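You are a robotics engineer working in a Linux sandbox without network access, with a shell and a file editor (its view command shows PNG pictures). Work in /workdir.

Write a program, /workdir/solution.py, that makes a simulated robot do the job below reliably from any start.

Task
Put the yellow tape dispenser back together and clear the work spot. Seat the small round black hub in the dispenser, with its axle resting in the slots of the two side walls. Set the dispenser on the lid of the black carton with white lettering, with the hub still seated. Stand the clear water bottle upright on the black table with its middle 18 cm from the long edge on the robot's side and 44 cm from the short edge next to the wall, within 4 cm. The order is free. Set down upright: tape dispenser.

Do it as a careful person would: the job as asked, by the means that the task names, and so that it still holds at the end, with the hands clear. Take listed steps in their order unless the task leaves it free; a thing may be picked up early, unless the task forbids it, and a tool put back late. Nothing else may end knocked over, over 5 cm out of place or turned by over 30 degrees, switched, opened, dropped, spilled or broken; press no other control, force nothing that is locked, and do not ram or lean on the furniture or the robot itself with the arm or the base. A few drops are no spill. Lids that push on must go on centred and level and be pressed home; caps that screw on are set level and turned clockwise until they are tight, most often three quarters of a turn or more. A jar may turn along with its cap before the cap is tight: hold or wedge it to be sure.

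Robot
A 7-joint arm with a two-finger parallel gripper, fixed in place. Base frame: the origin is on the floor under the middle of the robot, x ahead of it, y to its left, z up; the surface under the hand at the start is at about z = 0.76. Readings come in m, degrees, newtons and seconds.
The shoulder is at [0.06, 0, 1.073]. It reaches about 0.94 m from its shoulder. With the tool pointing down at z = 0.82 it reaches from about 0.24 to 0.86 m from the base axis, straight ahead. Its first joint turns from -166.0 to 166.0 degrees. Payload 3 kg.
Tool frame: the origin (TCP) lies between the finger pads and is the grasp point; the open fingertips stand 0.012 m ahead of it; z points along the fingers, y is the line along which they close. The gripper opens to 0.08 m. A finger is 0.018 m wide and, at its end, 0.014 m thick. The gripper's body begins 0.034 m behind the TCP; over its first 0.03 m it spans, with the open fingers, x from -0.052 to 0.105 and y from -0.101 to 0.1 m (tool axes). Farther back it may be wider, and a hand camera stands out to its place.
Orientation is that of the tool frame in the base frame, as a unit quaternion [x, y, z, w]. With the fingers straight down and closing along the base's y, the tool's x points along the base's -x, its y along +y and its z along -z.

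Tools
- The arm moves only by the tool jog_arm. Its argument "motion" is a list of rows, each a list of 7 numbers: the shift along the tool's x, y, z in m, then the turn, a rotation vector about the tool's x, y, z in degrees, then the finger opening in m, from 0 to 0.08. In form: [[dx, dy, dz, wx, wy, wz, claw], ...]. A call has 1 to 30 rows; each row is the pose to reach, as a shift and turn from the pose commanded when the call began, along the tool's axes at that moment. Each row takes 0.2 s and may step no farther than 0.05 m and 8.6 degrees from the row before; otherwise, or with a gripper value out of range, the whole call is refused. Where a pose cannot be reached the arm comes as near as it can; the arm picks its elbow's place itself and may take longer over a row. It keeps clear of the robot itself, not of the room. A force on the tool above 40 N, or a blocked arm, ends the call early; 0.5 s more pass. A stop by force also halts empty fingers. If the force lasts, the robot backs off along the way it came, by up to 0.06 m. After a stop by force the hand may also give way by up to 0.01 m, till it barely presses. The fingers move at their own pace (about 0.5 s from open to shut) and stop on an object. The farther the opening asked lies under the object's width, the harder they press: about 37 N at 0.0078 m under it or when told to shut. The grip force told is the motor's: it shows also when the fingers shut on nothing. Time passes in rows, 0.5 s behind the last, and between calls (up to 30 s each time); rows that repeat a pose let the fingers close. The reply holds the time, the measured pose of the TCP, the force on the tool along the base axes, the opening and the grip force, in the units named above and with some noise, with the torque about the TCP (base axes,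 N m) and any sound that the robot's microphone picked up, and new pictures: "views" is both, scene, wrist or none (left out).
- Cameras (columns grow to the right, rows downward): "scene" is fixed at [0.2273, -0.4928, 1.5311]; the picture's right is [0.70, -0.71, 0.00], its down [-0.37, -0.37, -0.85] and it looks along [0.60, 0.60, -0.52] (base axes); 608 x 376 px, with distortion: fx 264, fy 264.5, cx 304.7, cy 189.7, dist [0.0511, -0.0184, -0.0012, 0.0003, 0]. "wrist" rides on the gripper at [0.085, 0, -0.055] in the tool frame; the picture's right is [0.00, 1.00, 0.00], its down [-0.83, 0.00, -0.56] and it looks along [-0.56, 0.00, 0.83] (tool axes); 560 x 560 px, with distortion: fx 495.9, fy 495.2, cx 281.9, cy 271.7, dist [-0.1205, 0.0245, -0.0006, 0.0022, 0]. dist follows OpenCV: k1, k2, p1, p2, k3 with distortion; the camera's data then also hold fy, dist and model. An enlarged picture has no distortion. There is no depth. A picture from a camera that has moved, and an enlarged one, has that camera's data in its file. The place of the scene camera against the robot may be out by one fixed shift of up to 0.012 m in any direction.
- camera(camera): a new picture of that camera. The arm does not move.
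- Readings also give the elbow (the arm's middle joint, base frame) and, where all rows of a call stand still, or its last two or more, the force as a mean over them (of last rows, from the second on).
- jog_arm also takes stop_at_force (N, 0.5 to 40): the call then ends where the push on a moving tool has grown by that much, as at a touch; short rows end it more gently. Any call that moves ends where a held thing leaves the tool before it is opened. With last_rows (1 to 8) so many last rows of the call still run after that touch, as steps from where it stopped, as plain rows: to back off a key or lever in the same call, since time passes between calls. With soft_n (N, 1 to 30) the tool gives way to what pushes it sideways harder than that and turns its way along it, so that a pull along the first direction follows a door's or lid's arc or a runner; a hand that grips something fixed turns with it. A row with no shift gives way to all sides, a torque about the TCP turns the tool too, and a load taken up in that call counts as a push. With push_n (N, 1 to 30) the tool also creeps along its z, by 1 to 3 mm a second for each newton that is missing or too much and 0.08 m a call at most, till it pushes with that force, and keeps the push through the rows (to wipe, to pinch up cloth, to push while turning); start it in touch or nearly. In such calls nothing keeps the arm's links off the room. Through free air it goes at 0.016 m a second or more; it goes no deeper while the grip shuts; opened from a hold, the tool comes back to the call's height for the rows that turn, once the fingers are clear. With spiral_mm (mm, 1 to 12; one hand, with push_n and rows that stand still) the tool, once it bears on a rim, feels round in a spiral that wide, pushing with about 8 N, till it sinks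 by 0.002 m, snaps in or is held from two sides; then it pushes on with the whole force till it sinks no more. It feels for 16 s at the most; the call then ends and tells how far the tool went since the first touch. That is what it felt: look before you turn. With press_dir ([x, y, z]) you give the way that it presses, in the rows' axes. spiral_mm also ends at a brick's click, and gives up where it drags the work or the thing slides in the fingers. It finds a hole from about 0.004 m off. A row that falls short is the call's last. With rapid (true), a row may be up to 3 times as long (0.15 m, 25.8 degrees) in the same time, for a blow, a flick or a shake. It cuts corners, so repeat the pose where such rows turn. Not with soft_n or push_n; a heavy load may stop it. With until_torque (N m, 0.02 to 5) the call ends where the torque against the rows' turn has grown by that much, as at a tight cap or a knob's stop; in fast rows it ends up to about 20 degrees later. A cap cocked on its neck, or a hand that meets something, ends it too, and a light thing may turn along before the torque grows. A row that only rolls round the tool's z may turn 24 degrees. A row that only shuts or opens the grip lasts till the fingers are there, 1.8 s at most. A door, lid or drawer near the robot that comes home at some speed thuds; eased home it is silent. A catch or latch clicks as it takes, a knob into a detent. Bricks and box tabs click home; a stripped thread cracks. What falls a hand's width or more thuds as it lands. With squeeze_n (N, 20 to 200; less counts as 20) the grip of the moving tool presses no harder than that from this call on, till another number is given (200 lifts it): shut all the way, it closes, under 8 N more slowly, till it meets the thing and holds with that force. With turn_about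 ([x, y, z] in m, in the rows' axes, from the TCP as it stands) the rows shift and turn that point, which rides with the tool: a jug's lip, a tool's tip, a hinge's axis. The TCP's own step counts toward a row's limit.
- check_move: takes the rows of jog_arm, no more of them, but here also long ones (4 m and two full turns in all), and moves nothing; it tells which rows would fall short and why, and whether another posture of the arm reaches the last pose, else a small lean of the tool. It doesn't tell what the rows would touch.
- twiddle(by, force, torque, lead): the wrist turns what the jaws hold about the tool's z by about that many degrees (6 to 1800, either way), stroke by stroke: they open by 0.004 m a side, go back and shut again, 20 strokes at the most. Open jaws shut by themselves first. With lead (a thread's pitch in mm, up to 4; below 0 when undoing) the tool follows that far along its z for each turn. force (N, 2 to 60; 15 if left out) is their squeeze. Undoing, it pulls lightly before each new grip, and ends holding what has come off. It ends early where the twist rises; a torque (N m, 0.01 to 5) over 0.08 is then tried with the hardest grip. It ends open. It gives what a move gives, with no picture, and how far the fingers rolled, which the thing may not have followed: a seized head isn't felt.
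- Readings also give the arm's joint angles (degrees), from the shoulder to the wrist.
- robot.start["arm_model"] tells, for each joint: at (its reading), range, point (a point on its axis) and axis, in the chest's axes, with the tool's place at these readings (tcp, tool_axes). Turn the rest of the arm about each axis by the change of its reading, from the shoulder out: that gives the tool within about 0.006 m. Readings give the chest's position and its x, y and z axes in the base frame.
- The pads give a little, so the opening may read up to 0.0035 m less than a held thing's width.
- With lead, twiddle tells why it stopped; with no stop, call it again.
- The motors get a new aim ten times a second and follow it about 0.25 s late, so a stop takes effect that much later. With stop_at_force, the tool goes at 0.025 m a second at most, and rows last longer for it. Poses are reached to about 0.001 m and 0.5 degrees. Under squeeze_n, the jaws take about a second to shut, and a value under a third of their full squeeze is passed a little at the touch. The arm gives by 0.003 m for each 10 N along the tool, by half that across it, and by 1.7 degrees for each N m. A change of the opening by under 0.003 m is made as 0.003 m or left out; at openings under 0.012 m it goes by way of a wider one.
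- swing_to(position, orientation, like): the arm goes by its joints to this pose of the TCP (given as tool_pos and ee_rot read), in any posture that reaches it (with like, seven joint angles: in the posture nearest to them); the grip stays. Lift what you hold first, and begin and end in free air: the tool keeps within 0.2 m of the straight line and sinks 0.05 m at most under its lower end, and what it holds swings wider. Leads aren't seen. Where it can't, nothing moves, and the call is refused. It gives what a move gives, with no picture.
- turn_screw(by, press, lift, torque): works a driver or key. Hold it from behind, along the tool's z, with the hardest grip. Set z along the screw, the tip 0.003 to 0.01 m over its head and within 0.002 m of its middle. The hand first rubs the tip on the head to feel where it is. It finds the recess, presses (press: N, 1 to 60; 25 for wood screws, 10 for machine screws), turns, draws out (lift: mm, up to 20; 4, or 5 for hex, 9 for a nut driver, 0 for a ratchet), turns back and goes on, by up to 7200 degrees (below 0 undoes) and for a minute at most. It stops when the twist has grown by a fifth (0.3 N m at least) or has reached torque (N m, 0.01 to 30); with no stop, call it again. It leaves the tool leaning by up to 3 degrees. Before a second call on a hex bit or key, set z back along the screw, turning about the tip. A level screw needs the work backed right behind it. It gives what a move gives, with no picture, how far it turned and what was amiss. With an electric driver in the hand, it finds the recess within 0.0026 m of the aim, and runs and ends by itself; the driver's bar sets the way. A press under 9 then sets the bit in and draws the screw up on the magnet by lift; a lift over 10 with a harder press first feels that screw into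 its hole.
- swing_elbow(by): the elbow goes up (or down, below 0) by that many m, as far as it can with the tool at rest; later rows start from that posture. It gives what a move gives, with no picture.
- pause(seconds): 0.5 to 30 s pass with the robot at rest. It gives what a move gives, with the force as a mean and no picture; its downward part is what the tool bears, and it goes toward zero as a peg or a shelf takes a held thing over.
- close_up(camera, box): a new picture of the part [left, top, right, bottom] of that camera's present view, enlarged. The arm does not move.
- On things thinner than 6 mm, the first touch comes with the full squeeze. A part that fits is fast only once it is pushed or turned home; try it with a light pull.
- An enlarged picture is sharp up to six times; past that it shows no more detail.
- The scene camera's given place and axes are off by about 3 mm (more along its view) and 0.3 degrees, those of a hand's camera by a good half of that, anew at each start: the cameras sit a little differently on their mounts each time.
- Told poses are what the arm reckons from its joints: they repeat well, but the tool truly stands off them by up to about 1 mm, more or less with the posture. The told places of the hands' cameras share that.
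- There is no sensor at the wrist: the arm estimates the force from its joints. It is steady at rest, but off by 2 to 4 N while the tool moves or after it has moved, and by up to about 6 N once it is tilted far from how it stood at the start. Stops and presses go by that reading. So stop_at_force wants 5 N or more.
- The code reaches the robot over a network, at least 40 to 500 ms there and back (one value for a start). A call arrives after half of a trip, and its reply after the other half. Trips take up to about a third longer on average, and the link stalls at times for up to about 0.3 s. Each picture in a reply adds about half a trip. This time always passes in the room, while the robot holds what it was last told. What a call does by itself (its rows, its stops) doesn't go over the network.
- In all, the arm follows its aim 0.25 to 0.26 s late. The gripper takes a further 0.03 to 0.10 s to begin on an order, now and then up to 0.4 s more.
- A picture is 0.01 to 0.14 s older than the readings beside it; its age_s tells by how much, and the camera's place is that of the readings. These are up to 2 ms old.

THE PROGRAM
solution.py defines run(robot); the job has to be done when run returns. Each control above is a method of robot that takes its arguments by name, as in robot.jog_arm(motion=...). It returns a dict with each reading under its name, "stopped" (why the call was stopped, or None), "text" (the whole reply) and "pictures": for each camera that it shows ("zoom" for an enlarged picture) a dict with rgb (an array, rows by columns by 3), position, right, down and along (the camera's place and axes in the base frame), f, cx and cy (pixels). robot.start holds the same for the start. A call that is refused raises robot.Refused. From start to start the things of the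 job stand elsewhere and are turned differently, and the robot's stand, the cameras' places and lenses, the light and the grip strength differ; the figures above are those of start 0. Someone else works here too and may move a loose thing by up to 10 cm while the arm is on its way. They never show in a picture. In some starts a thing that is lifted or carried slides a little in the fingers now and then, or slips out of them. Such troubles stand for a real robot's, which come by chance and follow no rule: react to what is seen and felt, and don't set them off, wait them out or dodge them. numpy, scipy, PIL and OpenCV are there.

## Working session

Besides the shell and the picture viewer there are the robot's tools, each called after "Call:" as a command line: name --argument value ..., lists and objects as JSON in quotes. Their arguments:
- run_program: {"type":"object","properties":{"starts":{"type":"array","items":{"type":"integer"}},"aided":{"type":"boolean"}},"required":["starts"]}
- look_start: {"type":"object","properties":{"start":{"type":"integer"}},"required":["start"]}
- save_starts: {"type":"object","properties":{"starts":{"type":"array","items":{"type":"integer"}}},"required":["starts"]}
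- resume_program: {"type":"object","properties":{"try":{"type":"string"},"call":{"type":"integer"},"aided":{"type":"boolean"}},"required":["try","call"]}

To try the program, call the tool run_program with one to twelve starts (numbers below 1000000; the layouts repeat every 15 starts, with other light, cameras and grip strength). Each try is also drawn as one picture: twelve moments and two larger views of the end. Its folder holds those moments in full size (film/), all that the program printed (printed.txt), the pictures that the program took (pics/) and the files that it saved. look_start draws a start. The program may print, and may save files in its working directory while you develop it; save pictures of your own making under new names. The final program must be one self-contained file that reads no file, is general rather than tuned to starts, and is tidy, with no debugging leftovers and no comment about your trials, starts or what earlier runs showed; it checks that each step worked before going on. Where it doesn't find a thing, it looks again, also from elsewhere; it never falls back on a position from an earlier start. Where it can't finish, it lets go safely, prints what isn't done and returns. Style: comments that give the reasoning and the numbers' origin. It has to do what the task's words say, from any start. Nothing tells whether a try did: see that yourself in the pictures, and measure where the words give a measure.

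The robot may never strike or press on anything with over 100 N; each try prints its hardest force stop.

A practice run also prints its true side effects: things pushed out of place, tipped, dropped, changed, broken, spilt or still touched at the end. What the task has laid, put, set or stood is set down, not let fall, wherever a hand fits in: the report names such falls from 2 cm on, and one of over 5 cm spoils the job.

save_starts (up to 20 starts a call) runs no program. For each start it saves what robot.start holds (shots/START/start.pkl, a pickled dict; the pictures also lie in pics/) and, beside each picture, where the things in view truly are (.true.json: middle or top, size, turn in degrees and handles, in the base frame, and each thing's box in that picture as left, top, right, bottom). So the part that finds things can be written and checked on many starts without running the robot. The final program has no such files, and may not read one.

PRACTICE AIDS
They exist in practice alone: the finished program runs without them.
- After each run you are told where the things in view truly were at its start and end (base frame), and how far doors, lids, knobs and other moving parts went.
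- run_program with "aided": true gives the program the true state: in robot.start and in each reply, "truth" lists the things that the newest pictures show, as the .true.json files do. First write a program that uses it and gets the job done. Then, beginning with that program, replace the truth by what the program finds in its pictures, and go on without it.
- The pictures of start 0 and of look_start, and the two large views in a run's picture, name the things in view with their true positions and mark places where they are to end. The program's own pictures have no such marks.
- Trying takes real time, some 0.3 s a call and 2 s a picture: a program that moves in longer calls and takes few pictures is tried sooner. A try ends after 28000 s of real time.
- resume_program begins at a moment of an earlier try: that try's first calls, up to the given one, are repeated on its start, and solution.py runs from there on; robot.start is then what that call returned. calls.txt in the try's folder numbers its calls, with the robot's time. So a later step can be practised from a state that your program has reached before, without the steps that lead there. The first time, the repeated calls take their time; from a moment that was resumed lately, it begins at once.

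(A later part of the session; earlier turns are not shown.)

```bash
cd /workdir; sed -n 1,370p src/40_job.py
```

```text
# ---------------------------------------------------------------- grips and carries

def width_grip(lean, roll=0):
    """The tool in the dispenser's frame, across both walls, the camera over the hub's end. The sides
    taper, so the pads bear with their lowest corners. Those have to lie over the centre of weight, 12 mm
    ahead of the middle, and low, so that the dispenser may slide without being lost. The table holds
    the lowest grips that leave the hand about 3 mm from a seated hub and from the cutter (felt out)."""
    leans, along, up = np.transpose([(-30, 14, 63), (-20, 16, 63), (0, 19, 52), (12, 11.5, 51), (16, 8.3, 51),
                                     (20, 5, 53), (24, 3.5, 58), (28, 3, 64)])
    at = MM * np.array([np.interp(lean, leans, along), 0, np.interp(lean, leans, up)])
    return Pose(at, turn(X, roll) @ turn(Y, lean) @ axes_from(-Z, -X))


def wall_grip(side, lean, camera):
    """The tool in the dispenser's frame, pinching one wall of the empty well, with the camera over
    the hub's end (-1) or over the cutter (1), which it clears only when it leans back."""
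    return Pose(MM * np.array([4, 22 * side, 70]), turn(Y, lean) @ axes_from(-Z, camera * X))


def tipped(side, degrees):
    """The dispenser's pose in its own frame after tipping about one long edge of its foot."""
    edge = Pose(41 * MM * side * Y)
    return edge @ Pose(np.zeros(3), turn(X, -side * degrees)) @ edge.inverse()


# The hub is taken across its diameter, 58 degrees off its axle: steep enough to clear the table
# when it lies, and upright enough to clear the walls when it is seated. This is the hub in the tool.
HUB_IN_HAND = Pose(6 * MM * Z, axes_from(turn(Y, 180 - 58) @ Z, Y))


def insertion(dispenser, side, held=HUB_IN_HAND):
    """The tool pose that puts the held hub on its seat, with the hand on that side of the dispenser."""
    axle = side * dispenser.y
    seated = Pose(dispenser(Dispenser.SEAT), axes_from(axle, np.cross(axle, Z)))
    return seated @ Pose(held.at, axes_from(held.z, Y)).inverse()


def cap_grip(lean, camera=1):
    """The tool in the bottle's frame, across the cap and a little low on it."""
    return Pose(-2 * MM * Z, turn(Y, lean) @ axes_from(-Z, camera * X))


def backed(tool, distance):
    return tool.shifted(-distance * tool.z)


# Balls (x, y, z, radius) round the things, with room for them to sag or slide a little in the fingers.
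BALLS = {"hub": MM * np.array([(0, 0, 0, 44)]),
         "dispenser": MM * np.array([(u, 0, 42, 62) for u in (-60, -20, 20, 60)]),
         "bottle": MM * np.array([(0, 0, z, 45) for z in (-198, -152, -107, -62)])}
LID_LIFT = 0.04     # how high the dispenser passes over the lid's edge


def carry_paths(start, goal, height):
    """Ways for a thing from above start to above goal at this height: straight or bowed, turning the
    short or the long way round, the plainest first. A tilt at either end fades along the way."""
    first, last = (Rotation.from_matrix(turn(Z, -bearing(pose.x)) @ pose.axes).as_rotvec() for pose in (start, goal))
    short = (bearing(goal.x) - bearing(start.x) + 180) % 360 - 180
    way = (goal.at - start.at) * [1, 1, 0]
    aside = np.cross(Z, unit(way))
    for bow in (0, 0.07, -0.07, 0.14, -0.14):
        for yaw in (short, short - np.copysign(360, short)):
            shares = np.linspace(0, 1, 2 + int(max(np.linalg.norm(way) / 0.05, abs(yaw) / 12)))
            yield [Pose(np.r_[start.at[:2], height] + share * way + bow * np.sin(np.pi * share) * aside,
                        turn(Z, bearing(start.x) + share * yaw)
                        @ Rotation.from_rotvec(first + share * (last - first)).as_matrix()) for share in shares]


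def margin_on(lid, dispenser):
    """How far the dispenser's foot stays inside the lid's edges."""
    return (Lid.HALF - np.abs(lid.local(dispenser(Dispenser.FOOT))[:, :2])).min()


def refit(model, picture, pose):
    """The pose made exact in a close picture; None if the thing is no longer about there."""
    found, share, _ = fit(model, pose, [picture], slack(xy=4 * MM, z=0.3 * MM, yaw=2), (8, 5, 3, 2, 1))
    return found if share > 0.55 and found.near(pose, 0.012, 5) else None


def refit_dispenser(picture, pose):
    """From just above, its ends are out of view, so its place along its length stays as it was."""
    found = refit(Dispenser, picture, pose)
    return found and found.shifted((pose.at - found.at) @ found.x * found.x)


def refit_hub(picture, pose):
    hide_dispenser(picture)
    return match_hub(picture, [pose], shifts_within(6, 6, 0), slack(xy=3 * MM, z=MM, tilt=2, yaw=2), 0.65)


# ---------------------------------------------------------------- the job

class Job:
    def __init__(self, robot):
        self.room = Room()
        self.arm = Arm(robot, self.room)
        self.overview = []
        self.edge = self.bottle_goal = self.lid = self.places_on_lid = self.bare = None
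        self.dispenser = self.hub = self.bottle = None      # as last seen
        self.wall_end = None        # the table's end at the wall, along the near edge
        self.hub_taken = False
        self.held = None            # what the hand holds: its name and its pose in the tool
        self.way_back = None        # the tool's poses from where that was taken
        self.regrips = 0            # how often a sliding load has been put back for a new grip
        self.fallen = set()         # things that have slipped out and not been set down since

    # ------------------------------------------------------------ looking

    def sweep(self, tilt, spot=lambda pictures: None, turned=0):
        """Pictures from high up, round the robot, until spot finds something in them."""
        azimuths = np.arange(-70, 71, 35) + turned
        pictures = []
        for azimuth in azimuths if self.arm.joints[0] < 0 else azimuths[::-1]:
            eye = np.r_[SHOULDER[:2], 1.43] + 0.29 * heading(azimuth)
            self.arm.travel(view_of(eye, azimuth, tilt, 0))
            pictures.append(self.arm.look())
            found = spot(pictures[-1:])
            if found is not None:
                return found
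        self.overview = pictures if tilt < 30 else self.overview

    def search(self, what, spot, tilts=(22, 45)):
        """Looks all round, then again from in between."""
        for turned in (0, -17):
            for tilt in tilts:
                found = self.sweep(tilt, spot, turned)
                if found is not None:
                    return found
        raise Setback(f"{what} is not to be seen")

    def survey(self):
        """Finds the table's edges, the wall, the bucket and the carton, and roughly the loose things."""
        for turned in (0, -17):
            self.sweep(22, turned=turned)
            self.edge = spot_near_edge(self.overview)
            end = self.edge and spot_wall_end(self.overview, self.edge)
            if end:
                break
        else:
            raise Setback("the table's edges are not to be seen")
        side = np.sign(end)
        self.room.put("wall", self.edge @ Pose([0, end + side * 1.05, 3]), half=(9, 1))
        bucket = spot_bucket(self.overview)
        if bucket is not None:
            self.room.put("bucket", Pose(np.r_[bucket[:2], BUCKET_RIM + 0.015]), radius=BUCKET_RADIUS + 0.005)
            self.room.put("knob", Pose(np.r_[bucket[:2], BUCKET_TOP]), radius=0.03)
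        # The bucket hides most of the short edge, so its corner is measured from above.
        corner = self.arm.view(self.edge([0, end - side * 0.06, 0]), 0.65, bearing(side * self.edge.y), 15)
        self.wall_end = spot_wall_end([corner], self.edge) or end
        self.bottle_goal = self.edge([BOTTLE_GOAL[0], self.wall_end - side * BOTTLE_GOAL[1], 0])
        self.bare = bare_ground(self.overview)
        self.keep("dispenser", spot_dispenser(self.overview, [TABLE_Z]))
        self.keep("bottle", spot_bottle(self.overview))
        self.find_lid()

    def keep(self, name, pose):
        """Notes where a thing is, and puts a block round it for the arm to keep clear of."""
        setattr(self, name, pose)
        if pose is None:
            return None
        if name == "dispenser":
            self.room.put(name, Pose(pose.at + 0.11 * Z, turn(Z, bearing(pose.x))), half=(0.106, 0.041))
        elif name == "hub":
            self.room.put(name, Pose(pose.at + Hub.RADIUS * Z), radius=0.04)
        else:
            foot = pose(-Bottle.TO_FOOT * Z)
            top = np.r_[(pose.at + foot)[:2] / 2, max(pose.at[2] + 0.008, foot[2] + Bottle.RADIUS)]
            self.room.put(name, Pose(top, turn(Z, bearing(pose.z))),
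                          half=(np.linalg.norm((pose.at - foot)[:2]) / 2, 0), radius=Bottle.RADIUS)
        return pose

    def find_lid(self):
        for _ in range(2):
            rough = self.lid or self.search("the carton", spot_lid, (45, 22))
            self.room.put("carton", rough, half=Lid.HALF)
            self.lid = spot_lid([self.arm.view(rough.at, 0.45, tilt=45)])
            if self.lid:
                self.room.put("carton", self.lid, half=Lid.HALF)
                self.places_on_lid = self.rate_places_on_lid()
                return self.lid
        raise Setback("the carton's lid is not recognised")

    def on_table(self, points, margin):
        across, along, _ = self.edge.local(points).T
        return ((across > margin) & (across < TABLE_WIDTH - margin)
                & ((self.wall_end - along) * np.sign(self.wall_end) > margin))

    def surface_under(self, point):
        over_lid = (np.abs(self.lid.local(point)[:2]) < Lid.HALF).all() and point[2] > self.lid.at[2] - 0.02
        return self.lid.at[2] if over_lid else TABLE_Z

    def find(self, name, spot, view):
        """Looks closely where the thing was, or else all round, until a view aimed at it shows it."""
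        for _ in range(4):
            rough = self.keep(name, getattr(self, name) or self.search(f"the {name}", spot))
            found = self.keep(name, spot([view(rough)]))
            if found and np.linalg.norm(found.at - rough.at) < 0.05:
                return found
        raise Setback(f"the {name} is not recognised")

    def find_dispenser(self):
        def spot(pictures):
            pose = spot_dispenser(pictures, [TABLE_Z, self.lid.at[2]])
            if pose and self.on_table(pose.at, 0) and abs(self.surface_under(pose.at + Z) - pose.at[2]) < 0.01:
                return pose

        return self.find("dispenser", spot, lambda pose: self.arm.view(pose(Dispenser.MIDDLE), 0.36, tilt=30))

    def find_bottle(self):
        def view(pose):
            band = pose(-Bottle.TO_BAND * Z)
            return self.arm.view(pose.at, 0.33) if pose.z[2] > 0.5 else self.arm.view(band, 0.45, tilt=10)

        return self.find("bottle", spot_bottle, view)

    def find_hub(self):
        """Looks closely where the hub was, then at the dark discs on the table. One that has been
        dropped may stand on its rim, and then shows its circles only to a slanting view."""
        def places():
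            if self.hub is not None:
                yield np.r_[self.hub.at[:2], TABLE_Z + Hub.LYING_HEIGHT]
            for turned in (None, 0, -17):
                if turned is not None:
                    self.sweep(22, turned=turned)
                discs = dark_discs(self.overview, SHOULDER + 0.3 * self.edge.x, 0.85)
                yield from discs[self.on_table(discs, 0.02) & (np.linalg.norm(discs - SHOULDER, axis=1) < 0.97)][:3]

        def sightings(place):
            picture = self.arm.view(place, 0.3, tilt=15)
            discs = dark_discs([picture], place, 0.2)[:3]
            yield from (spot_lying_hub(picture, disc) for disc in discs)
            for disc, azimuth in product(discs[:1] if self.hub_taken else (), (0, 60, -60)):
                yield spot_standing_hub(self.arm.view(disc, 0.28, bearing(disc - SHOULDER) + azimuth, 50), disc)

        for place in places():
            for hub in filter(None, sightings(place)):
                return self.keep("hub", hub)
        raise Setback("the hub is not to be seen")

    def calibrate(self):
        """The camera sits a few millimetres off its told place, more than the hub's play in the
        fingers or in the slots. Seen from four sides, the hub's sharp circles tell by how much."""
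        hub = self.find_hub()
        outward = bearing(hub.at - SHOULDER)
        pictures = [self.arm.view(hub.at, distance, outward + azimuth, tilt)
                    for azimuth, tilt, distance in ((-60, 35, 0.2), (20, 10, 0.18), (100, 35, 0.24), (175, 20, 0.18))]
        singles = [spot_lying_hub(picture, hub.at) for picture in pictures]
        if not all(singles):
            raise Setback("the hub is no longer where it was")
        # The single fits differ by the mount's error; solving for it first brings all circles within reach.
        rows = np.vstack([np.c_[np.eye(3), -picture.tool.axes] for picture in pictures])
        first = np.linalg.lstsq(np.vstack([rows, 0.1 * np.eye(6)[3:]]),
                                np.r_[np.ravel([single.at for single in singles]), np.zeros(3)], rcond=None)[0]
        for picture in pictures:
            picture.correct(np.r_[first[3:], 0, 0, 0])
        guess = Pose(np.r_[first[:2], TABLE_Z + Hub.LYING_HEIGHT], singles[0].axes)
        hub, share, mount = fit(RINGED_FACE, guess, pictures, slack(xy=5 * MM, z=0.05 * MM, tilt=3),
                                (2, 1.5, 1.5, 1, 1, 0.6, 0.6), slack(3 * MM, 3 * MM, 0.2, 0.2))
        mount[:3] += first[3:]
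        if share < 0.7 or np.linalg.norm(mount[:3]) > 9 * MM:
            raise Setback("the views of the hub don't agree")
        self.arm.mount_error = self.arm.mount_error + mount
        self.keep("hub", hub)

    def find_hub_in_dispenser(self):
        """Looks for the hub's face over one wall, then over the other. Gives its pose in the
        dispenser's frame, or None."""
        outward = heading(bearing(self.dispenser.at - SHOULDER))
        sides = sorted((self.dispenser.y, -self.dispenser.y), key=lambda side: -side @ outward)
        for slant, side in product((0.5, 0), sides):
            picture = self.arm.view(self.dispenser(Dispenser.SEAT), 0.3, bearing(side + slant * outward), 50)
            dispenser, share, _ = fit(Dispenser, self.dispenser, [picture], slack(xy=0.01, z=MM, yaw=5), (6, 4, 2, 1))
            if share < 0.5:
                raise Setback("the dispenser is no longer where it was")
            hub = spot_hub_in(picture, dispenser)
            if hub:
                self.hub = hub
                self.room.blocks.pop("hub", None)
                return dispenser.inverse() @ hub
        return None

    # ------------------------------------------------------------ taking and setting down

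    def approach(self, name, grip, refit, opening=OPEN):
        """Brings the open hand to the grip on a thing, measuring its pose again on the way in.
        grip gives the tool's pose for the thing's, refit the thing's pose in a picture, or None."""
        pose = getattr(self, name)
        self.arm.spread(opening)
        self.arm.travel(backed(grip(pose), 0.09))
        for distance in (0.09, 0.045):
            self.arm.glide(backed(grip(pose), distance))
            pose = refit(self.arm.look(), pose)
            if pose is None:
                raise Setback(f"the {name} is no longer where it was")
        self.arm.settle(backed(grip(pose), 0.04))
        if self.arm.feel(grip(pose), 10, near=4 * MM) and not self.arm.tool.near(grip(pose), 4 * MM, 3):
            raise Setback(f"the fingers touched something on their way to the {name}")
        return pose

    def lift(self, name, pose, height):
        """Lifts the thing that the fingers have closed on. From now on it goes with the arm."""
        in_tool = self.arm.tool.inverse() @ pose
        self.held, self.way_back = (name, in_tool), [self.arm.tool]
        self.arm.load = np.c_[in_tool(BALLS[name][:, :3]), BALLS[name][:, 3]]
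        self.room.blocks.pop(name, None)
        self.arm.glide(self.arm.tool.shifted(height * Z), step=0.012)

    def plan_carry(self, name, start, goal, grip, lifts):
        """The first path, as poses of the tool, that the arm can follow in one posture with itself and
        the thing clear of the room; None if there is none. To keep the way short, a climb is spread, if
        it can be, over the stretch that stays 10 cm off everything: so far a loose thing may have been moved."""
        joints, _ = self.room.reach(start @ grip, [name])
        if joints is None:
            return None
        climb = max(goal.at[2] - start.at[2], 0)
        for path in (path for lift in lifts for path in carry_paths(start, goal, start.at[2] + climb + lift)):
            centres = np.array([pose(BALLS[name][:, :3]) for pose in path])
            high, low = ((self.room.distance(centres - below * Z, [name, "table"]) - BALLS[name][:, 3]).min(1)
                         for below in (0, climb))
            if high.min() < min(0, high[0], high[-1]):
                continue
            for stretch in sorted({np.argmin(low > 0.1), 0}, reverse=True):
                belows = np.r_[np.linspace(climb, 0, stretch), np.zeros(len(path))]
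                tools = [pose.shifted(-below * Z) @ grip for pose, below in zip(path, belows)]
                tools[:1] = between(start @ grip, tools[0], 0.06, 10)
                if self.room.follow([*tools, goal @ grip], [name], joints) < 6:
                    return tools
        return None

    def sunk(self):
        """How far the load has slid down in the fingers: the dispenser narrows by 0.32 mm for each mm."""
        return max(self.arm.load_width - self.arm.gap, 0) / 0.32

    def convey(self, path):
        """Goes along the path in short legs, higher by as much as the load has sunk, and feels after
        each how it sits. If it slides while the start is still nearer than the end, a new grip is safer;
        where new grips have not helped, it goes on as long as a good part of the pads still bears."""
        for first in range(0, len(path), 2):
            if self.way_back:
                if self.sunk() > (8 if self.regrips < 3 else 20) * MM and first < len(path) / 2:
                    self.regrips += 1
                    raise Setback(f"the {self.held[0]} slides in the fingers")
                self.way_back += path[first:first + 2]
            self.arm.glide(*(pose.shifted(self.sunk() * Z) for pose in path[first:first + 2]))

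    def carry(self, name, grip, path, goal, lift=0.03):
        self.lift(name, self.arm.tool @ grip.inverse(), lift)
        self.convey(path)
        if not self.lower(goal @ grip):
            raise Setback(f"the {name} did not come to rest at the height where it should")
        self.release()
        self.keep(name, goal)

    def lower(self, tool):
        """Lowers what is held; tells whether its weight was taken over about at this pose. The dispenser
        weighs 10 N; for the light things the force is the least that the arm tells from its own noise."""
        tool = tool.shifted(self.sunk() * Z)
        self.arm.glide(tool.shifted(min(0.03, self.arm.tool.at[2] - tool.at[2]) * Z))
        self.arm.rest()
        touched = self.arm.feel(tool.shifted(-0.015 * Z), 14 if self.held[0] == "dispenser" else 6, near=0.021)
        return touched and self.arm.tool.at[2] < tool.at[2] + 0.025

    def release(self):
        """Opens by degrees, so that a thing that stands on an edge settles gently, and backs away."""
        if self.held:
            self.fallen.discard(self.held[0])
        self.held = None
        self.arm.spread(min(self.arm.gap + 0.024, OPEN))
        self.arm.glide(backed(self.arm.tool, 0.03), step=0.008)
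```

```bash
cd /workdir; sed -n 370,712p src/40_job.py
```

```text
        self.arm.glide(backed(self.arm.tool, 0.03), step=0.008)
        self.arm.glide(backed(self.arm.tool, 0.05))

    # ------------------------------------------------------------ the dispenser

    def insertion_side(self, dispenser):
        """The side from which the hub is best put in, and the cost of that."""
        return min((max(self.room.reach(insertion(dispenser, side).shifted(shift), ["dispenser", "hub"])[1]
                        for shift in (0 * Z, 0.08 * Z, 0.13 * Z + 0.12 * side * dispenser.y)), side)
                   for side in (1, -1))[::-1]

    def is_workable(self, dispenser):
        """Whether the hub can be put in here with ease, and the whole then be carried to the lid."""
        return (dispenser.at[2] < TABLE_Z + 0.01 and self.insertion_side(dispenser)[1] < 2.5
                and self.plan_to_lid(dispenser) is not None)

    def work_spots(self):
        """Other bare places at middle reach for the dispenser, its cutter toward the robot; the best first."""
        spots = []
        for radius, azimuth, yaw in product(np.arange(0.48, 0.69, 0.04), range(-90, 91, 4), (0, -20, 20)):
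            pose = Pose(np.r_[SHOULDER[:2], TABLE_Z] + radius * heading(azimuth), turn(Z, azimuth + 180 + yaw))
            spine = pose(np.outer((-0.065, -0.02, 0.02, 0.065), X))
            bare = map_coordinates(self.bare, (spine - GROUND[0, 0]).T[:2] / CELL, order=1).min()
            room = self.room.distance(spine + 0.02 * Z, ["dispenser", "table"]).min()
            way = np.linalg.norm(pose.at - self.dispenser.at)
            if self.on_table(spine, 0.08).all() and room > 0.11 and bare > 0.02 and way > 0.03:
                spots.append((60 * max(0.075 - bare, 0) + 10 * max(0.17 - room, 0) + 8 * abs(radius - 0.6)
                              + abs(yaw) / 60 + way, pose))
        return [pose for _, pose in sorted(spots, key=lambda pair: pair[0])]

    def dispenser_grips(self, empty):
        """Ways to take the dispenser, the easiest first, as (grip, wall side, tipping angle).
        Where it stands too far out for the hand to come down square on it, a slanting pinch on the
        near wall still reaches; the dispenser then tips toward the robot to meet the pads."""
        ways = [(abs(lean) / 40 + abs(roll) / 6, width_grip(lean, roll), 0, 0)
                for lean, roll in product((-28, -20, -10, 0, 12, 20, 26), (-4, 0, 4)) if empty or lean > 0]
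        ways += [(1.5 + tip / 12 + abs(lean) / 25, wall_grip(side, lean, camera), side, tip)
                 for side, tip, lean, camera in product((1, -1), range(0, 36, 5), range(-38, 23, 12), (-1, 1))
                 if empty and (camera < 0 or lean < -20)]
        costs = [cost + max(self.room.reach(pose, ["dispenser"])[1] for pose in (tool, tool.shifted(0.07 * Z)))
                 for cost, *way in ways for tool in [self.dispenser @ self.entry(*way)]]
        return [ways[k][1:] for k in np.argsort(costs)[:8] if np.isfinite(costs[k])]

    @staticmethod
    def entry(grip, side, tip):
        """The tool in the frame of the standing dispenser as the fingers begin to close. For a pinch it
        stands outward of the wall, so that the inner finger has room in the well."""
        if not side:
            return grip
        slant = turn(X, -side * tip)
        return Pose(grip.at + MM * np.array([0, -7 * side, 7]) + slant @ (MM * np.array([0, 14 * side, -4])),
                    slant @ grip.axes)

    def plan_to_work_spot(self, empty):
        grips = self.dispenser_grips(empty)
        for goal in filter(self.is_workable, self.work_spots()[:60]):
            for grip, side, tip in grips:
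                path = self.plan_carry("dispenser", self.dispenser @ tipped(side, tip), goal, grip, (0.05, 0.09))
                if path:
                    return grip, side, tip, path, goal
        raise Setback("no way is found to bring the dispenser within easy reach")

    def bring_to_work_spot(self, empty):
        grip, side, tip, path, goal = self.plan_to_work_spot(empty)
        opening = 0.045 if side else OPEN
        start = self.approach("dispenser", lambda pose: pose @ self.entry(grip, side, tip), refit_dispenser, opening)
        if side:
            poses = between(self.arm.tool, start @ tipped(side, tip) @ grip, 4 * MM, 5)
            self.arm.jog(poses, np.linspace(opening, 0.017, len(poses)), squeeze_n=200)
        self.arm.clasp(200, *((0.010, 0.021) if side else (0.060, 0.072)))
        self.carry("dispenser", grip, path, goal)

    def rate_places_on_lid(self):
        """Poses for the dispenser on the lid with the grip that reaches them, the safest first. The
        carton bridges two pails, so the load stays within 55 mm of its middle across them. Where the
        lid is at the end of the arm's reach, the foot's near edge lands first, or the hand leans farther,
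        which costs depth of grip."""
        outward = heading(bearing(self.lid.at - SHOULDER))
        grips = [width_grip(lean) for lean in (16, 20, 24, 28)]
        places = []
        for x, y, yaw in product(MM * np.arange(-90, 91, 10), MM * np.arange(-55, 56, 11), range(0, 360, 15)):
            flat = self.lid @ Pose([x, y, 0], turn(Z, yaw))
            margin = margin_on(self.lid, flat)
            for tip in (0, 4, 8, 12) if margin > 0.009 and flat.x @ outward < -0.4 else ():
                pose = flat @ tipped(-np.sign(flat.y @ outward), tip)
                places += [(60 * max(0.035 - margin, 0) + 15 * abs(y) + tip / 12 + 220 * grip.at[2], pose, grip)
                           for grip in grips if within_span(pose.shifted(LID_LIFT * Z) @ grip)]
        rated = []
        for cost, pose, grip in sorted(places, key=lambda place: place[0]):
            if not rated or cost < min(rated)[0] + 0.3:
                cost += self.room.reach(pose.shifted(LID_LIFT * Z) @ grip, ["dispenser"])[1]
                rated.append((cost, len(rated), pose, grip))
        return [(pose, grip) for cost, _, pose, grip in sorted(rated)[:4] if np.isfinite(cost)]

    def plan_to_lid(self, start):
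        for goal, grip in self.places_on_lid:
            if self.room.reach(start @ grip, ["dispenser"])[1] < 3:
                path = self.plan_carry("dispenser", start, goal, grip, [LID_LIFT])
                if path:
                    return grip, path, goal

    def bring_to_lid(self, grip, path, goal):
        self.approach("dispenser", lambda pose: pose @ grip, refit_dispenser)
        self.arm.clasp(200, 0.060, 0.072)
        self.carry("dispenser", grip, path, goal)

    # ------------------------------------------------------------ the hub

    def hub_grip(self, skip):
        """The best grip on the hub from either face, in its frame; None if the hand has no room.
        The blocks named in skip are the ones that the fingers have to enter."""
        def cost(grip):
            tool = self.hub @ grip
            # Both fingers clear the table best when they close along a level line.
            return (8 * abs(tool.y[2]) + 3 * tool.z[2]
                    + self.room.reach(tool, skip)[1] + self.room.reach(backed(tool, 0.09))[1])

        grips = [Pose(np.zeros(3), turn(X, face) @ turn(Z, a)) @ HUB_IN_HAND.inverse()
                 for face, a in product((0, 180), range(0, 360, 10))]
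        grip = min((grip for grip in grips if (self.hub @ grip).z[2] < -0.3), key=cost)
        return grip if np.isfinite(cost(grip)) else None

    def take_hub(self, grip):
        hub = self.approach("hub", lambda pose: pose @ grip, refit_hub)
        self.arm.clasp(25, 0.070, 0.0775)
        self.hub_taken = True
        self.lift("hub", hub, 0.08)

    def hub_in_hand(self, picture):
        """The hub's pose in the tool's frame. Between flat pads it can slide, and turn about their normal."""
        guesses = [picture.tool @ Pose(HUB_IN_HAND.at, turn(Y, a) @ HUB_IN_HAND.axes) for a in range(-20, 21, 5)]
        shifts = shifts_within(15, 0, 15) @ picture.tool.axes.T
        hub = match_hub(picture, guesses, shifts, slack(5 * MM, 5 * MM, 4, 4), 0.65)
        if hub is None:
            raise Setback("the hub is not seen in the fingers as it should be")
        held = picture.tool.inverse() @ hub
        # Farther off than this along the axle, a finger meets a wall before the axle is in the slots.
        if abs(held.at @ held.z - HUB_IN_HAND.at @ HUB_IN_HAND.z) > 6 * MM:
            raise Setback("the hub has slid too far in the fingers")
        return held

    def aim_at_slots(self, side):
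        """Measures the dispenser and the held hub in the posture of the insertion itself, so that
        the errors of arm and camera drop out. Gives the tool's pose with the hub on its seat."""
        pictures = []
        for shift in (0.13 * Z + 0.12 * side * self.dispenser.y, 0.085 * Z):
            tool = insertion(self.dispenser, side).shifted(shift)
            self.arm.glide(tool) if self.arm.tool.near(tool, 0.2, 15) else self.arm.travel(tool)
            picture = self.arm.look()
            held = self.hub_in_hand(picture)
            picture.paint(picture.hidden, (picture.tool @ held)(Hub.BODY))
            pictures.append(picture)
            if not self.keep("dispenser", refit(Dispenser, picture, self.dispenser)):
                raise Setback("the dispenser is no longer where it was")
        dispenser, _, _ = fit(Dispenser, self.dispenser, pictures, slack(xy=3 * MM, z=MM, yaw=1), (2, 1, 1))
        # Across the walls is the line of sight; by touch, the gap's middle lies 1.1 mm farther than it looks.
        return insertion(dispenser, side, held).shifted(-1.1 * MM * side * dispenser.y)

    def seat_hub(self):
        """The held hub has 1.3 mm of play across the walls and 2 mm along them. If it lands on a wall,
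        14 mm or more above its seat, it is lifted and tried that much aside. Within 11.5 mm, the axle is
        inside the slots, even if a finger has met a wall."""
        side, _ = self.insertion_side(self.dispenser)
        for spread in (MM, 2 * MM):
            seated = self.aim_at_slots(side)
            height = 0.056      # with the drum just above the walls
            for along, across in ((0, 0), (0, 1.3), (0, -1.3), (2, 0), (-2, 0)):
                aim = seated.shifted(spread * (along * self.dispenser.x + across * self.dispenser.y))
                self.arm.settle(aim.shifted(height * Z))
                self.arm.feel(aim.shifted(-4 * MM * Z), 7, near=9 * MM)
                stop = self.arm.tool.at[2] - seated.at[2]
                if stop < 11.5 * MM:
                    self.hub = self.arm.tool @ self.held[1]
                    self.release()
                    return
                height = max(stop + 6 * MM, 0.024)
                self.arm.glide(aim.shifted(height * Z), step=0.01)
            self.arm.glide(seated.shifted(0.085 * Z), step=0.015)
        raise Setback("the hub does not go down into the slots")

    # ------------------------------------------------------------ the bottle

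    def move_bottle(self, start, grip, path, goal, lift):
        """Carries it by the cap, which is stiff, and from which it hangs upright by itself."""
        self.approach("bottle", lambda pose: Pose(pose.at, start.axes) @ grip, partial(refit, Bottle))
        self.arm.clasp(20, 0.026, 0.035)
        self.carry("bottle", grip, path, goal, lift)

    def plan_to_stand(self):
        """Start, grip, path and goal for the upright bottle, which may be taken and left at any turn."""
        def ranked(at, grip):
            poses = [Pose(at, turn(Z, yaw)) for yaw in range(0, 360, 15)]
            costs = [max(self.room.reach(tool, ["bottle"])[1] for tool in (pose @ grip, backed(pose @ grip, 0.09)))
                     for pose in poses]
            return [(costs[k], poses[k]) for k in np.argsort(costs)[:5] if np.isfinite(costs[k])]

        plans = []
        for lean in (-35, -20, -10, 0, 10, 20, 35):
            grip = cap_grip(lean)
            pairs = product(ranked(self.bottle.at, grip), ranked(self.bottle_goal + Bottle.TO_FOOT * Z, grip))
            plans += [(a + b + angle(start.x, goal.x) / 200 + abs(lean) / 60, start, grip, goal)
                      for (a, start), (b, goal) in pairs]
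        for _, start, grip, goal in sorted(plans, key=lambda plan: plan[0])[:25]:
            path = self.plan_carry("bottle", start, goal, grip, [0.035])
            if path:
                return start, grip, path, goal
        raise Setback("no way is found to carry the bottle")

    def plan_to_raise(self):
        """The same for a lying bottle: it is swung up about the edge of its foot, just off the table."""
        start = Pose(self.bottle.at, axes_from(self.bottle.z * [1, 1, 0], Z))
        edge = start @ Pose([-Bottle.RADIUS, 0, -Bottle.TO_FOOT])
        arc = [edge @ Pose(np.zeros(3), turn(Y, a)) @ edge.inverse() @ start for a in range(0, 91, 6)]
        plans = []
        for grip in (cap_grip(lean, camera) for lean, camera in product((45, 60, 75), (1, -1))):
            joints, cost = self.room.reach(backed(start @ grip, 0.09), ["bottle"])
            path = [pose.shifted(4 * MM * Z) @ grip for pose in arc]
            if joints is not None:
                plans.append((cost + self.room.follow([*path, backed(path[-1], 0.08)], ["bottle"], joints), grip, path))
        cost, grip, path = min(plans, key=lambda plan: plan[0], default=(np.inf, None, None))
        if not np.isfinite(cost):
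            raise Setback("no way is found to raise the bottle")
        return start, grip, path, arc[-1]

    # ------------------------------------------------------------ the whole

    def prepare(self):
        if self.lid is None or self.bottle_goal is None:
            self.survey()
        self.calibrate()
        return True

    def work_on_dispenser(self):
        """Looks how dispenser and hub stand and does the next thing that is missing; True once nothing is."""
        dispenser = self.find_dispenser()
        inside = self.find_hub_in_dispenser() if self.hub_taken else None
        if not inside or np.linalg.norm(inside.at - Dispenser.SEAT) > 6 * MM or "hub" in self.fallen:
            self.work_on_hub(inside)
            return False
        on_lid = dispenser.at[2] > TABLE_Z + 0.01
        if on_lid and margin_on(self.lid, dispenser) > 0 and "dispenser" not in self.fallen:
            return True
        if not on_lid:
            self.find_lid()
        plan = self.plan_to_lid(dispenser)
        if plan:
            self.bring_to_lid(*plan)
        elif on_lid and margin_on(self.lid, dispenser) > -0.02:
            return True     # it stands firm, and the hand can't get at it to do better
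        else:
            self.bring_to_work_spot(empty=False)
        return False

    def work_on_hub(self, inside):
        """Seats the hub, or first moves a dispenser that stands too far out or in the hand's way."""
        if not inside:
            self.find_hub()
        grip = self.hub_grip(["hub", "dispenser"] if inside else ["hub"])
        if grip is None and np.linalg.norm(self.hub.at - self.dispenser.at) > 0.25:
            raise Setback("the hand has no room to take the hub")
        if grip and (inside or self.is_workable(self.dispenser)):
            self.take_hub(grip)
            self.seat_hub()
        else:
            self.bring_to_work_spot(empty=not inside)

    def work_on_bottle(self):
        bottle = self.find_bottle()
        if bottle.z[2] < 0.5:
            self.move_bottle(*self.plan_to_raise(), lift=4 * MM)
        elif np.linalg.norm((bottle.at - self.bottle_goal)[:2]) > 0.02 or "bottle" in self.fallen:
            self.move_bottle(*self.plan_to_stand(), lift=0.03)
        else:
            return True
        return False

    def recover(self):
        """Frees the hand. What it holds goes back the way it came, or, if that has failed too, is set
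        down where it is. What it has lost is taken to lie under it, until a look tells more."""
        if self.held is None:
            if self.room.clearance(self.arm.joints)[0] < 0.015:
                self.release()
            return
        name, in_tool = self.held
        lost = self.arm.load_width is None
        if self.way_back and not lost:
            (origin, *path), self.way_back = self.way_back, None
            if path:
                self.convey(path[np.argmin([np.linalg.norm(pose.at - self.arm.tool.at) for pose in path])::-1])
            elif name == "hub":     # it has come by the joints, and may hang between the walls
                self.arm.glide(self.arm.tool.shifted(0.06 * Z), step=0.015)
                self.arm.travel(origin.shifted(0.08 * Z))
            self.lower(origin)
        elif not lost:
            self.lower(self.landed(name, self.arm.tool @ in_tool) @ in_tool.inverse())
        self.keep(name, self.landed(name, self.arm.tool @ in_tool))
        self.release()
        if lost:
            self.fallen.add(name)

    def landed(self, name, pose):
        """The pose of a thing after it has sunk straight down onto the table or the lid."""
        body = {"hub": Hub.BODY, "dispenser": Dispenser.FOOT,
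                "bottle": Bottle.RADIUS * ring(8) - Bottle.TO_FOOT * Z}[name]
        return pose.shifted((self.surface_under(pose.at) - pose(body)[:, 2].min()) * Z)

    def persist(self, work, attempts):
        """Calls work until it tells that all is done. After a setback the hand is freed first.
        The same setback four times in a row is taken to mean that the work can't be done."""
        troubles = []
        for attempt in range(attempts + 2):
            try:
                if troubles:
                    self.recover()
                if attempt >= attempts or len(troubles) >= 4 and len(set(troubles[-4:])) == 1:
                    break
                if work():
                    return True
                troubles = []
            except Setback as setback:
                print("Setback:", setback)
                self.arm.setbacks += 1
                troubles.append(str(setback))
        return False

    def run(self):
        """The bottle comes last, since the elbow passes low over its goal on the way to the carton.
        It starts next to the carton, so after any trouble with it both are looked at once more."""
        dispenser_done = bottle_done = False
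        for _ in range(2 if self.persist(self.prepare, 5) else 0):
            dispenser_done = self.persist(self.work_on_dispenser, 14)
            setbacks = self.arm.setbacks
            bottle_done = self.persist(self.work_on_bottle, 8)
            if self.arm.setbacks == setbacks:
                break
        if not dispenser_done:
            print("Not done: the dispenser does not stand on the lid with its hub seated.")
        if not bottle_done:
            print("Not done: the bottle does not stand at its place.")


def run(robot):
    Job(robot).run()
```

```bash
cd /workdir; cat dev/side.py dev/t8.py dev/build.sh; cat dev/debug.py; ls runs/042_start100; sed -n 140,175p runs/042_start100/calls.txt | cut -c1-220
```

```text
from lib import *
import re
def arr(s): return np.array([float(x) for x in s.split()])
def by_call(run):
    fs=sorted(glob.glob(run+'/pics/*_wrist.json'),key=lambda f:int(f.split('/')[-1].split('_')[0]))[1:]
    T=[(int(l.split()[0]),np.array(eval(l[l.index('p[')+1:l.index(']')+1]))) for l in open(run+'/trace.txt')]
    kind={int(l.split()[0]):l.split()[3] for l in open(run+'/calls.txt') if l[0].isdigit() or l.strip()[0].isdigit()}
    out={}; k=0
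    for f in fs:
        d=json.load(open(f)); A=np.c_[d['right'],d['down'],d['along']]@CAM_AXES.T; at=np.array(d['position'])-A@[0.085,0,-0.055]
        for i in range(k,len(T)):
            if np.linalg.norm(T[i][1]-at)<0.004 and kind.get(T[i][0])=='jog_arm': out[T[i][0]]=f[:-5]+'.png'; k=i+1; break
    return out
def dataset(pattern='/workdir/runs/0[3-9][0-9]_start*'):
    out=[]
    for run in sorted(glob.glob(pattern)):
        if not os.path.exists(run+'/log.txt'): continue
        L=open(run+'/log.txt').read(); m=re.search(r'end mount \[(.*?)\] \[(.*?)\]',L)
        if not m or '> survey' not in L: continue
        pics=by_call(run)
        mount=np.r_[arr(m[1])*1e-3,np.radians(arr(m[2]))]; last=None
        for l in L.splitlines():
            m=re.match(r'\[.*#(\d+)\]\s+find_dispenser \[(.*?)\] az(\S+)',l)
            if m: last=int(m[1]),Pose(arr(m[2])*1e-3,turn(Z,float(m[3])))
            m=re.match(r'\[.*#(\d+)\]\s+find_hub_in_dispenser (.*?)(?:\| true (\[.*?\]) (\S+) (\S+))?\s+shares',l)
            if m and last:
                for n in range(last[0],int(m[1])+1):
                    f=pics.get(n)
                    if f and n>last[0]: out.append(dict(png=f,mount=mount,disp=last[1],true=m[3] and np.array(eval(m[3])),said=m[2][:24]))
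    return out
def prepared(d):
    p=load_png(d['png'],0.08,d['mount'])
    disp,share,_=fit(Dispenser,d['disp'],[p],slack(xy=0.01,z=MM,yaw=5),(6,4,2,1))
    return p,disp,share
def crop(p,at,size=260,gain=1.8,im=None):
    u,v=p.pixels(at).round().astype(int); im=cv2.convertScaleAbs(p.rgb[...,::-1],alpha=gain) if im is None else im
    im=cv2.copyMakeBorder(im,size,size,size,size,0); return im[v+size//2:v+size//2+size,u+size//2:u+size//2+size].copy()
if __name__=='__main__':
    D=dataset(); print(len(D)); ims=[]
    for d in D:
        p,disp,share=prepared(d); im=crop(p,disp(Dispenser.SEAT),200); h=spot_hub_in(p,disp)
        tag=d['png'].split('/')[3][:3]+'_'+d['png'].split('/')[3][9:]+'/'+d['png'].split('/')[-1][:-10]
        im=np.ascontiguousarray(im); cv2.putText(im,tag,(2,12),0,0.45,(0,255,0) if h else (0,0,255),1); ims.append((h is None,im))
    bad=[i for b,i in ims if b]; good=[i for b,i in ims if not b]; print(len(bad),len(good))
    sel=bad[:36]+good[:12]; sel+=[sel[0]*0]*(-len(sel)%8)
    cv2.imwrite('/tmp/side.png',np.vstack([np.hstack(sel[k:k+8]) for k in range(0,len(sel),8)]))
from side import *
import lib
D=dataset()
sh=[]
_f=lib.fit
def ff(*a,**k):
    r=_f(*a,**k); sh.append(round(float(r[1]),2)); return r
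lib.fit=ff
W=[];n=0;ok=0;wrong=0; negn=0;negok=0;negseat=0
for d in D:
    p,disp,share=prepared(d); sh.clear(); h=lib.spot_hub_in(p,disp)
    tag=d['png'].split('/')[3][:3]+'_'+d['png'].split('/')[3][9:]+'/'+d['png'].split('/')[-1][:-10]
    e=None if h is None else ((disp.inverse()@h).at-Dispenser.SEAT)*1e3
    if e is None or np.linalg.norm(e)>3.2: print(tag,e,sh)
    if e is None: continue
    n+=1
    for x in (-20,-8,8,20,30):
        fake=disp.shifted(-MM*(x*disp.x+(15-0.15*x)*Z)); h=lib.spot_hub_in(p,fake); negn+=1
        if h:
            e=((fake.inverse()@h).at-Dispenser.SEAT)*1e3
            if np.linalg.norm(e)<4: negseat+=1
            elif np.linalg.norm(e-[x,0,15-0.15*x])<4: negok+=1
            else: wrong+=1; W.append((e-[x,0,15-0.15*x]).round(0))
print(len(D),n,'neg',negn,'found right',negok,'said seated',negseat,'wrong',wrong)
print(np.array(W).astype(int).tolist())
#!/bin/bash
cd /workdir; cat src/*.py > solution.py; [ "$1" = final ] || cat dev/debug.py >> solution.py; python3 -m py_compile solution.py && wc -l solution.py

# ======== dev only ========
import time as _t, traceback as _tb
np.set_printoptions(suppress=True,linewidth=200)
_CAP=650; _TRUTH={}; _CLK=[0]; _N=[0]
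def _s(x):
    if isinstance(x,Pose): return f'{(x.at*1000).round(1)} az{bearing(x.x):.1f} zt{angle(x.z,Z):.1f}@{bearing(x.z):.0f}'
    if isinstance(x,np.ndarray): return str((x*1000).round(1))
    if isinstance(x,float): return f'{x:.3f}'
    if isinstance(x,tuple): return '('+', '.join(_s(y) for y in x)+')'
    return str(x)[:40]
_LOG=open('log.txt','w'); _TR=open('trace.txt','w')
def _p(*a): print(f'[{_CLK[0]:6.1f} #{_N[0]}]',*a,file=_LOG,flush=True)
_note=Arm.note
def note(self,reply):
    _CLK[0]=reply.get('clock',0); _N[0]+=reply is not self.robot.start
    for t in reply.get('truth') or []:
        o=_TRUTH.get(t['name']); _TRUTH[t['name']]=t
        c=lambda t: np.array(t.get('centre',t.get('top',[0,0,0])))
        if o and np.linalg.norm(c(o)-c(t))>0.012 and not any(w in t['name'] for w in ('crumb','scrap','seat','cap','fondant','petal')) and not (self.load_width and t['name'] in ('tape hub','tape dispenser','water bottle')): _p('   (moved',t['name'],c(o),'->',c(t),t.get('yaw'),t.get('tilt'),')')
    print(f"{_N[0]} {_CLK[0]:.1f} p{reply['tool_pos']} r{reply['ee_rot']} q{np.round(reply['joint angles']).astype(int).tolist()} gap {reply['finger_gap']} {reply['grasp_force']} F{reply['ft_force']} T{reply['ft_torque']}",file=_TR,flush=True)
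    if reply.get('stopped'): _p('   stopped:',reply['stopped'][:110],reply['ft_force'],reply['finger_gap'])
    if reply.get('sound'): _p('   sound:',reply['sound'])
    if _N[0]>_CAP: raise SystemExit('call cap')
    return _note(self,reply)
Arm.note=note
def _wrap(cls,name,truth=None,enter=False):
    f=getattr(cls,name)
    def g(self,*a,**k):
        if enter: _p('>',name)
        r=f(self,*a,**k); t=_TRUTH.get(truth); arm=self if cls is Arm else self.arm
        _p(' ',name,_s(r),(f"| true {t.get('centre',t.get('top'))} {t.get('yaw')} {t.get('tilt')}" if t else ''),(f'| q{arm.joints.round().astype(int)} gap {arm.gap} F{arm.force} z {arm.tool.at[2]:.4f}' if cls is Arm else ''))
        return r
    setattr(cls,name,g)
for n,t in dict(find_lid='carton top',find_dispenser='tape dispenser',find_hub='tape hub',find_bottle='water bottle',find_hub_in_dispenser='tape hub',hub_in_hand=None,aim_at_slots='tape dispenser',approach=None).items(): _wrap(Job,n,t)
for n in ('survey','calibrate','bring_to_work_spot','bring_to_lid','take_hub','seat_hub','move_bottle','recover'): _wrap(Job,n,None,True)
for n in ('feel','clasp'): _wrap(Arm,n)
_sunk=Job.sunk
def sunk(self,last=[0]):
    r=_sunk(self)
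    if abs(r-last[0])>0.0015 and r>0.001: _p('   sunk',round(r*1e3,1),'z',self.arm.tool.at.round(3))
    last[0]=r; return r
Job.sunk=sunk
_refit=refit
def refit(model,picture,pose):
    r=_refit(model,picture,pose); _p('  refit',model.__name__,_s(r)); return r
_fit=fit
def fit(model,guess,pictures,loose,reaches,*a):
    r=_fit(model,guess,pictures,loose,reaches,*a); _SH.append(round(float(r[1]),2)); return r
_SH=[]
_p0=_p
def _p(*a):
    if _SH: a=a+(f'shares{_SH[-6:]}',); _SH.clear()
    _p0(*a)
_si=Setback.__init__
def _init(self,*a): _p('!! SETBACK',*a); _si(self,*a)
Setback.__init__=_init
_run=Job.run
def _jobrun(self):
    try: _run(self)
    except BaseException: _p(_tb.format_exc()); raise
    finally: _p('end mount',(self.arm.mount_error[:3]*1e3).round(2),np.degrees(self.arm.mount_error[3:]).round(2),'goal',self.bottle_goal)
Job.run=_jobrun
calls.txt
film
film.png
log.txt
pics
printed.txt
solution.py
trace.txt
140 256.1 s jog_arm
141 257.8 s jog_arm
142 259.4 s jog_arm
143 260.6 s jog_arm
144 262.0 s pause
145 265.8 s jog_arm
146 267.1 s pause
147 269.5 s jog_arm
148 271.1 s jog_arm
149 272.6 s jog_arm
150 275.7 s swing_to
151 278.9 s swing_to
152 279.9 s jog_arm
153 281.6 s swing_to
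154 282.7 s jog_arm
155 285.8 s swing_to
156 286.9 s jog_arm
157 289.9 s swing_to
158 290.9 s jog_arm
159 293.0 s swing_to
160 294.1 s jog_arm
161 296.9 s swing_to
162 299.0 s swing_to
163 300.8 s jog_arm
164 303.2 s swing_to
165 304.9 s swing_to
166 305.9 s jog_arm
167 309.9 s swing_to
168 310.9 s jog_arm
169 314.9 s swing_to
170 317.8 s swing_to
171 318.8 s jog_arm
172 323.4 s swing_to
173 324.5 s jog_arm
174 327.1 s swing_to
175 328.1 s jog_arm
```

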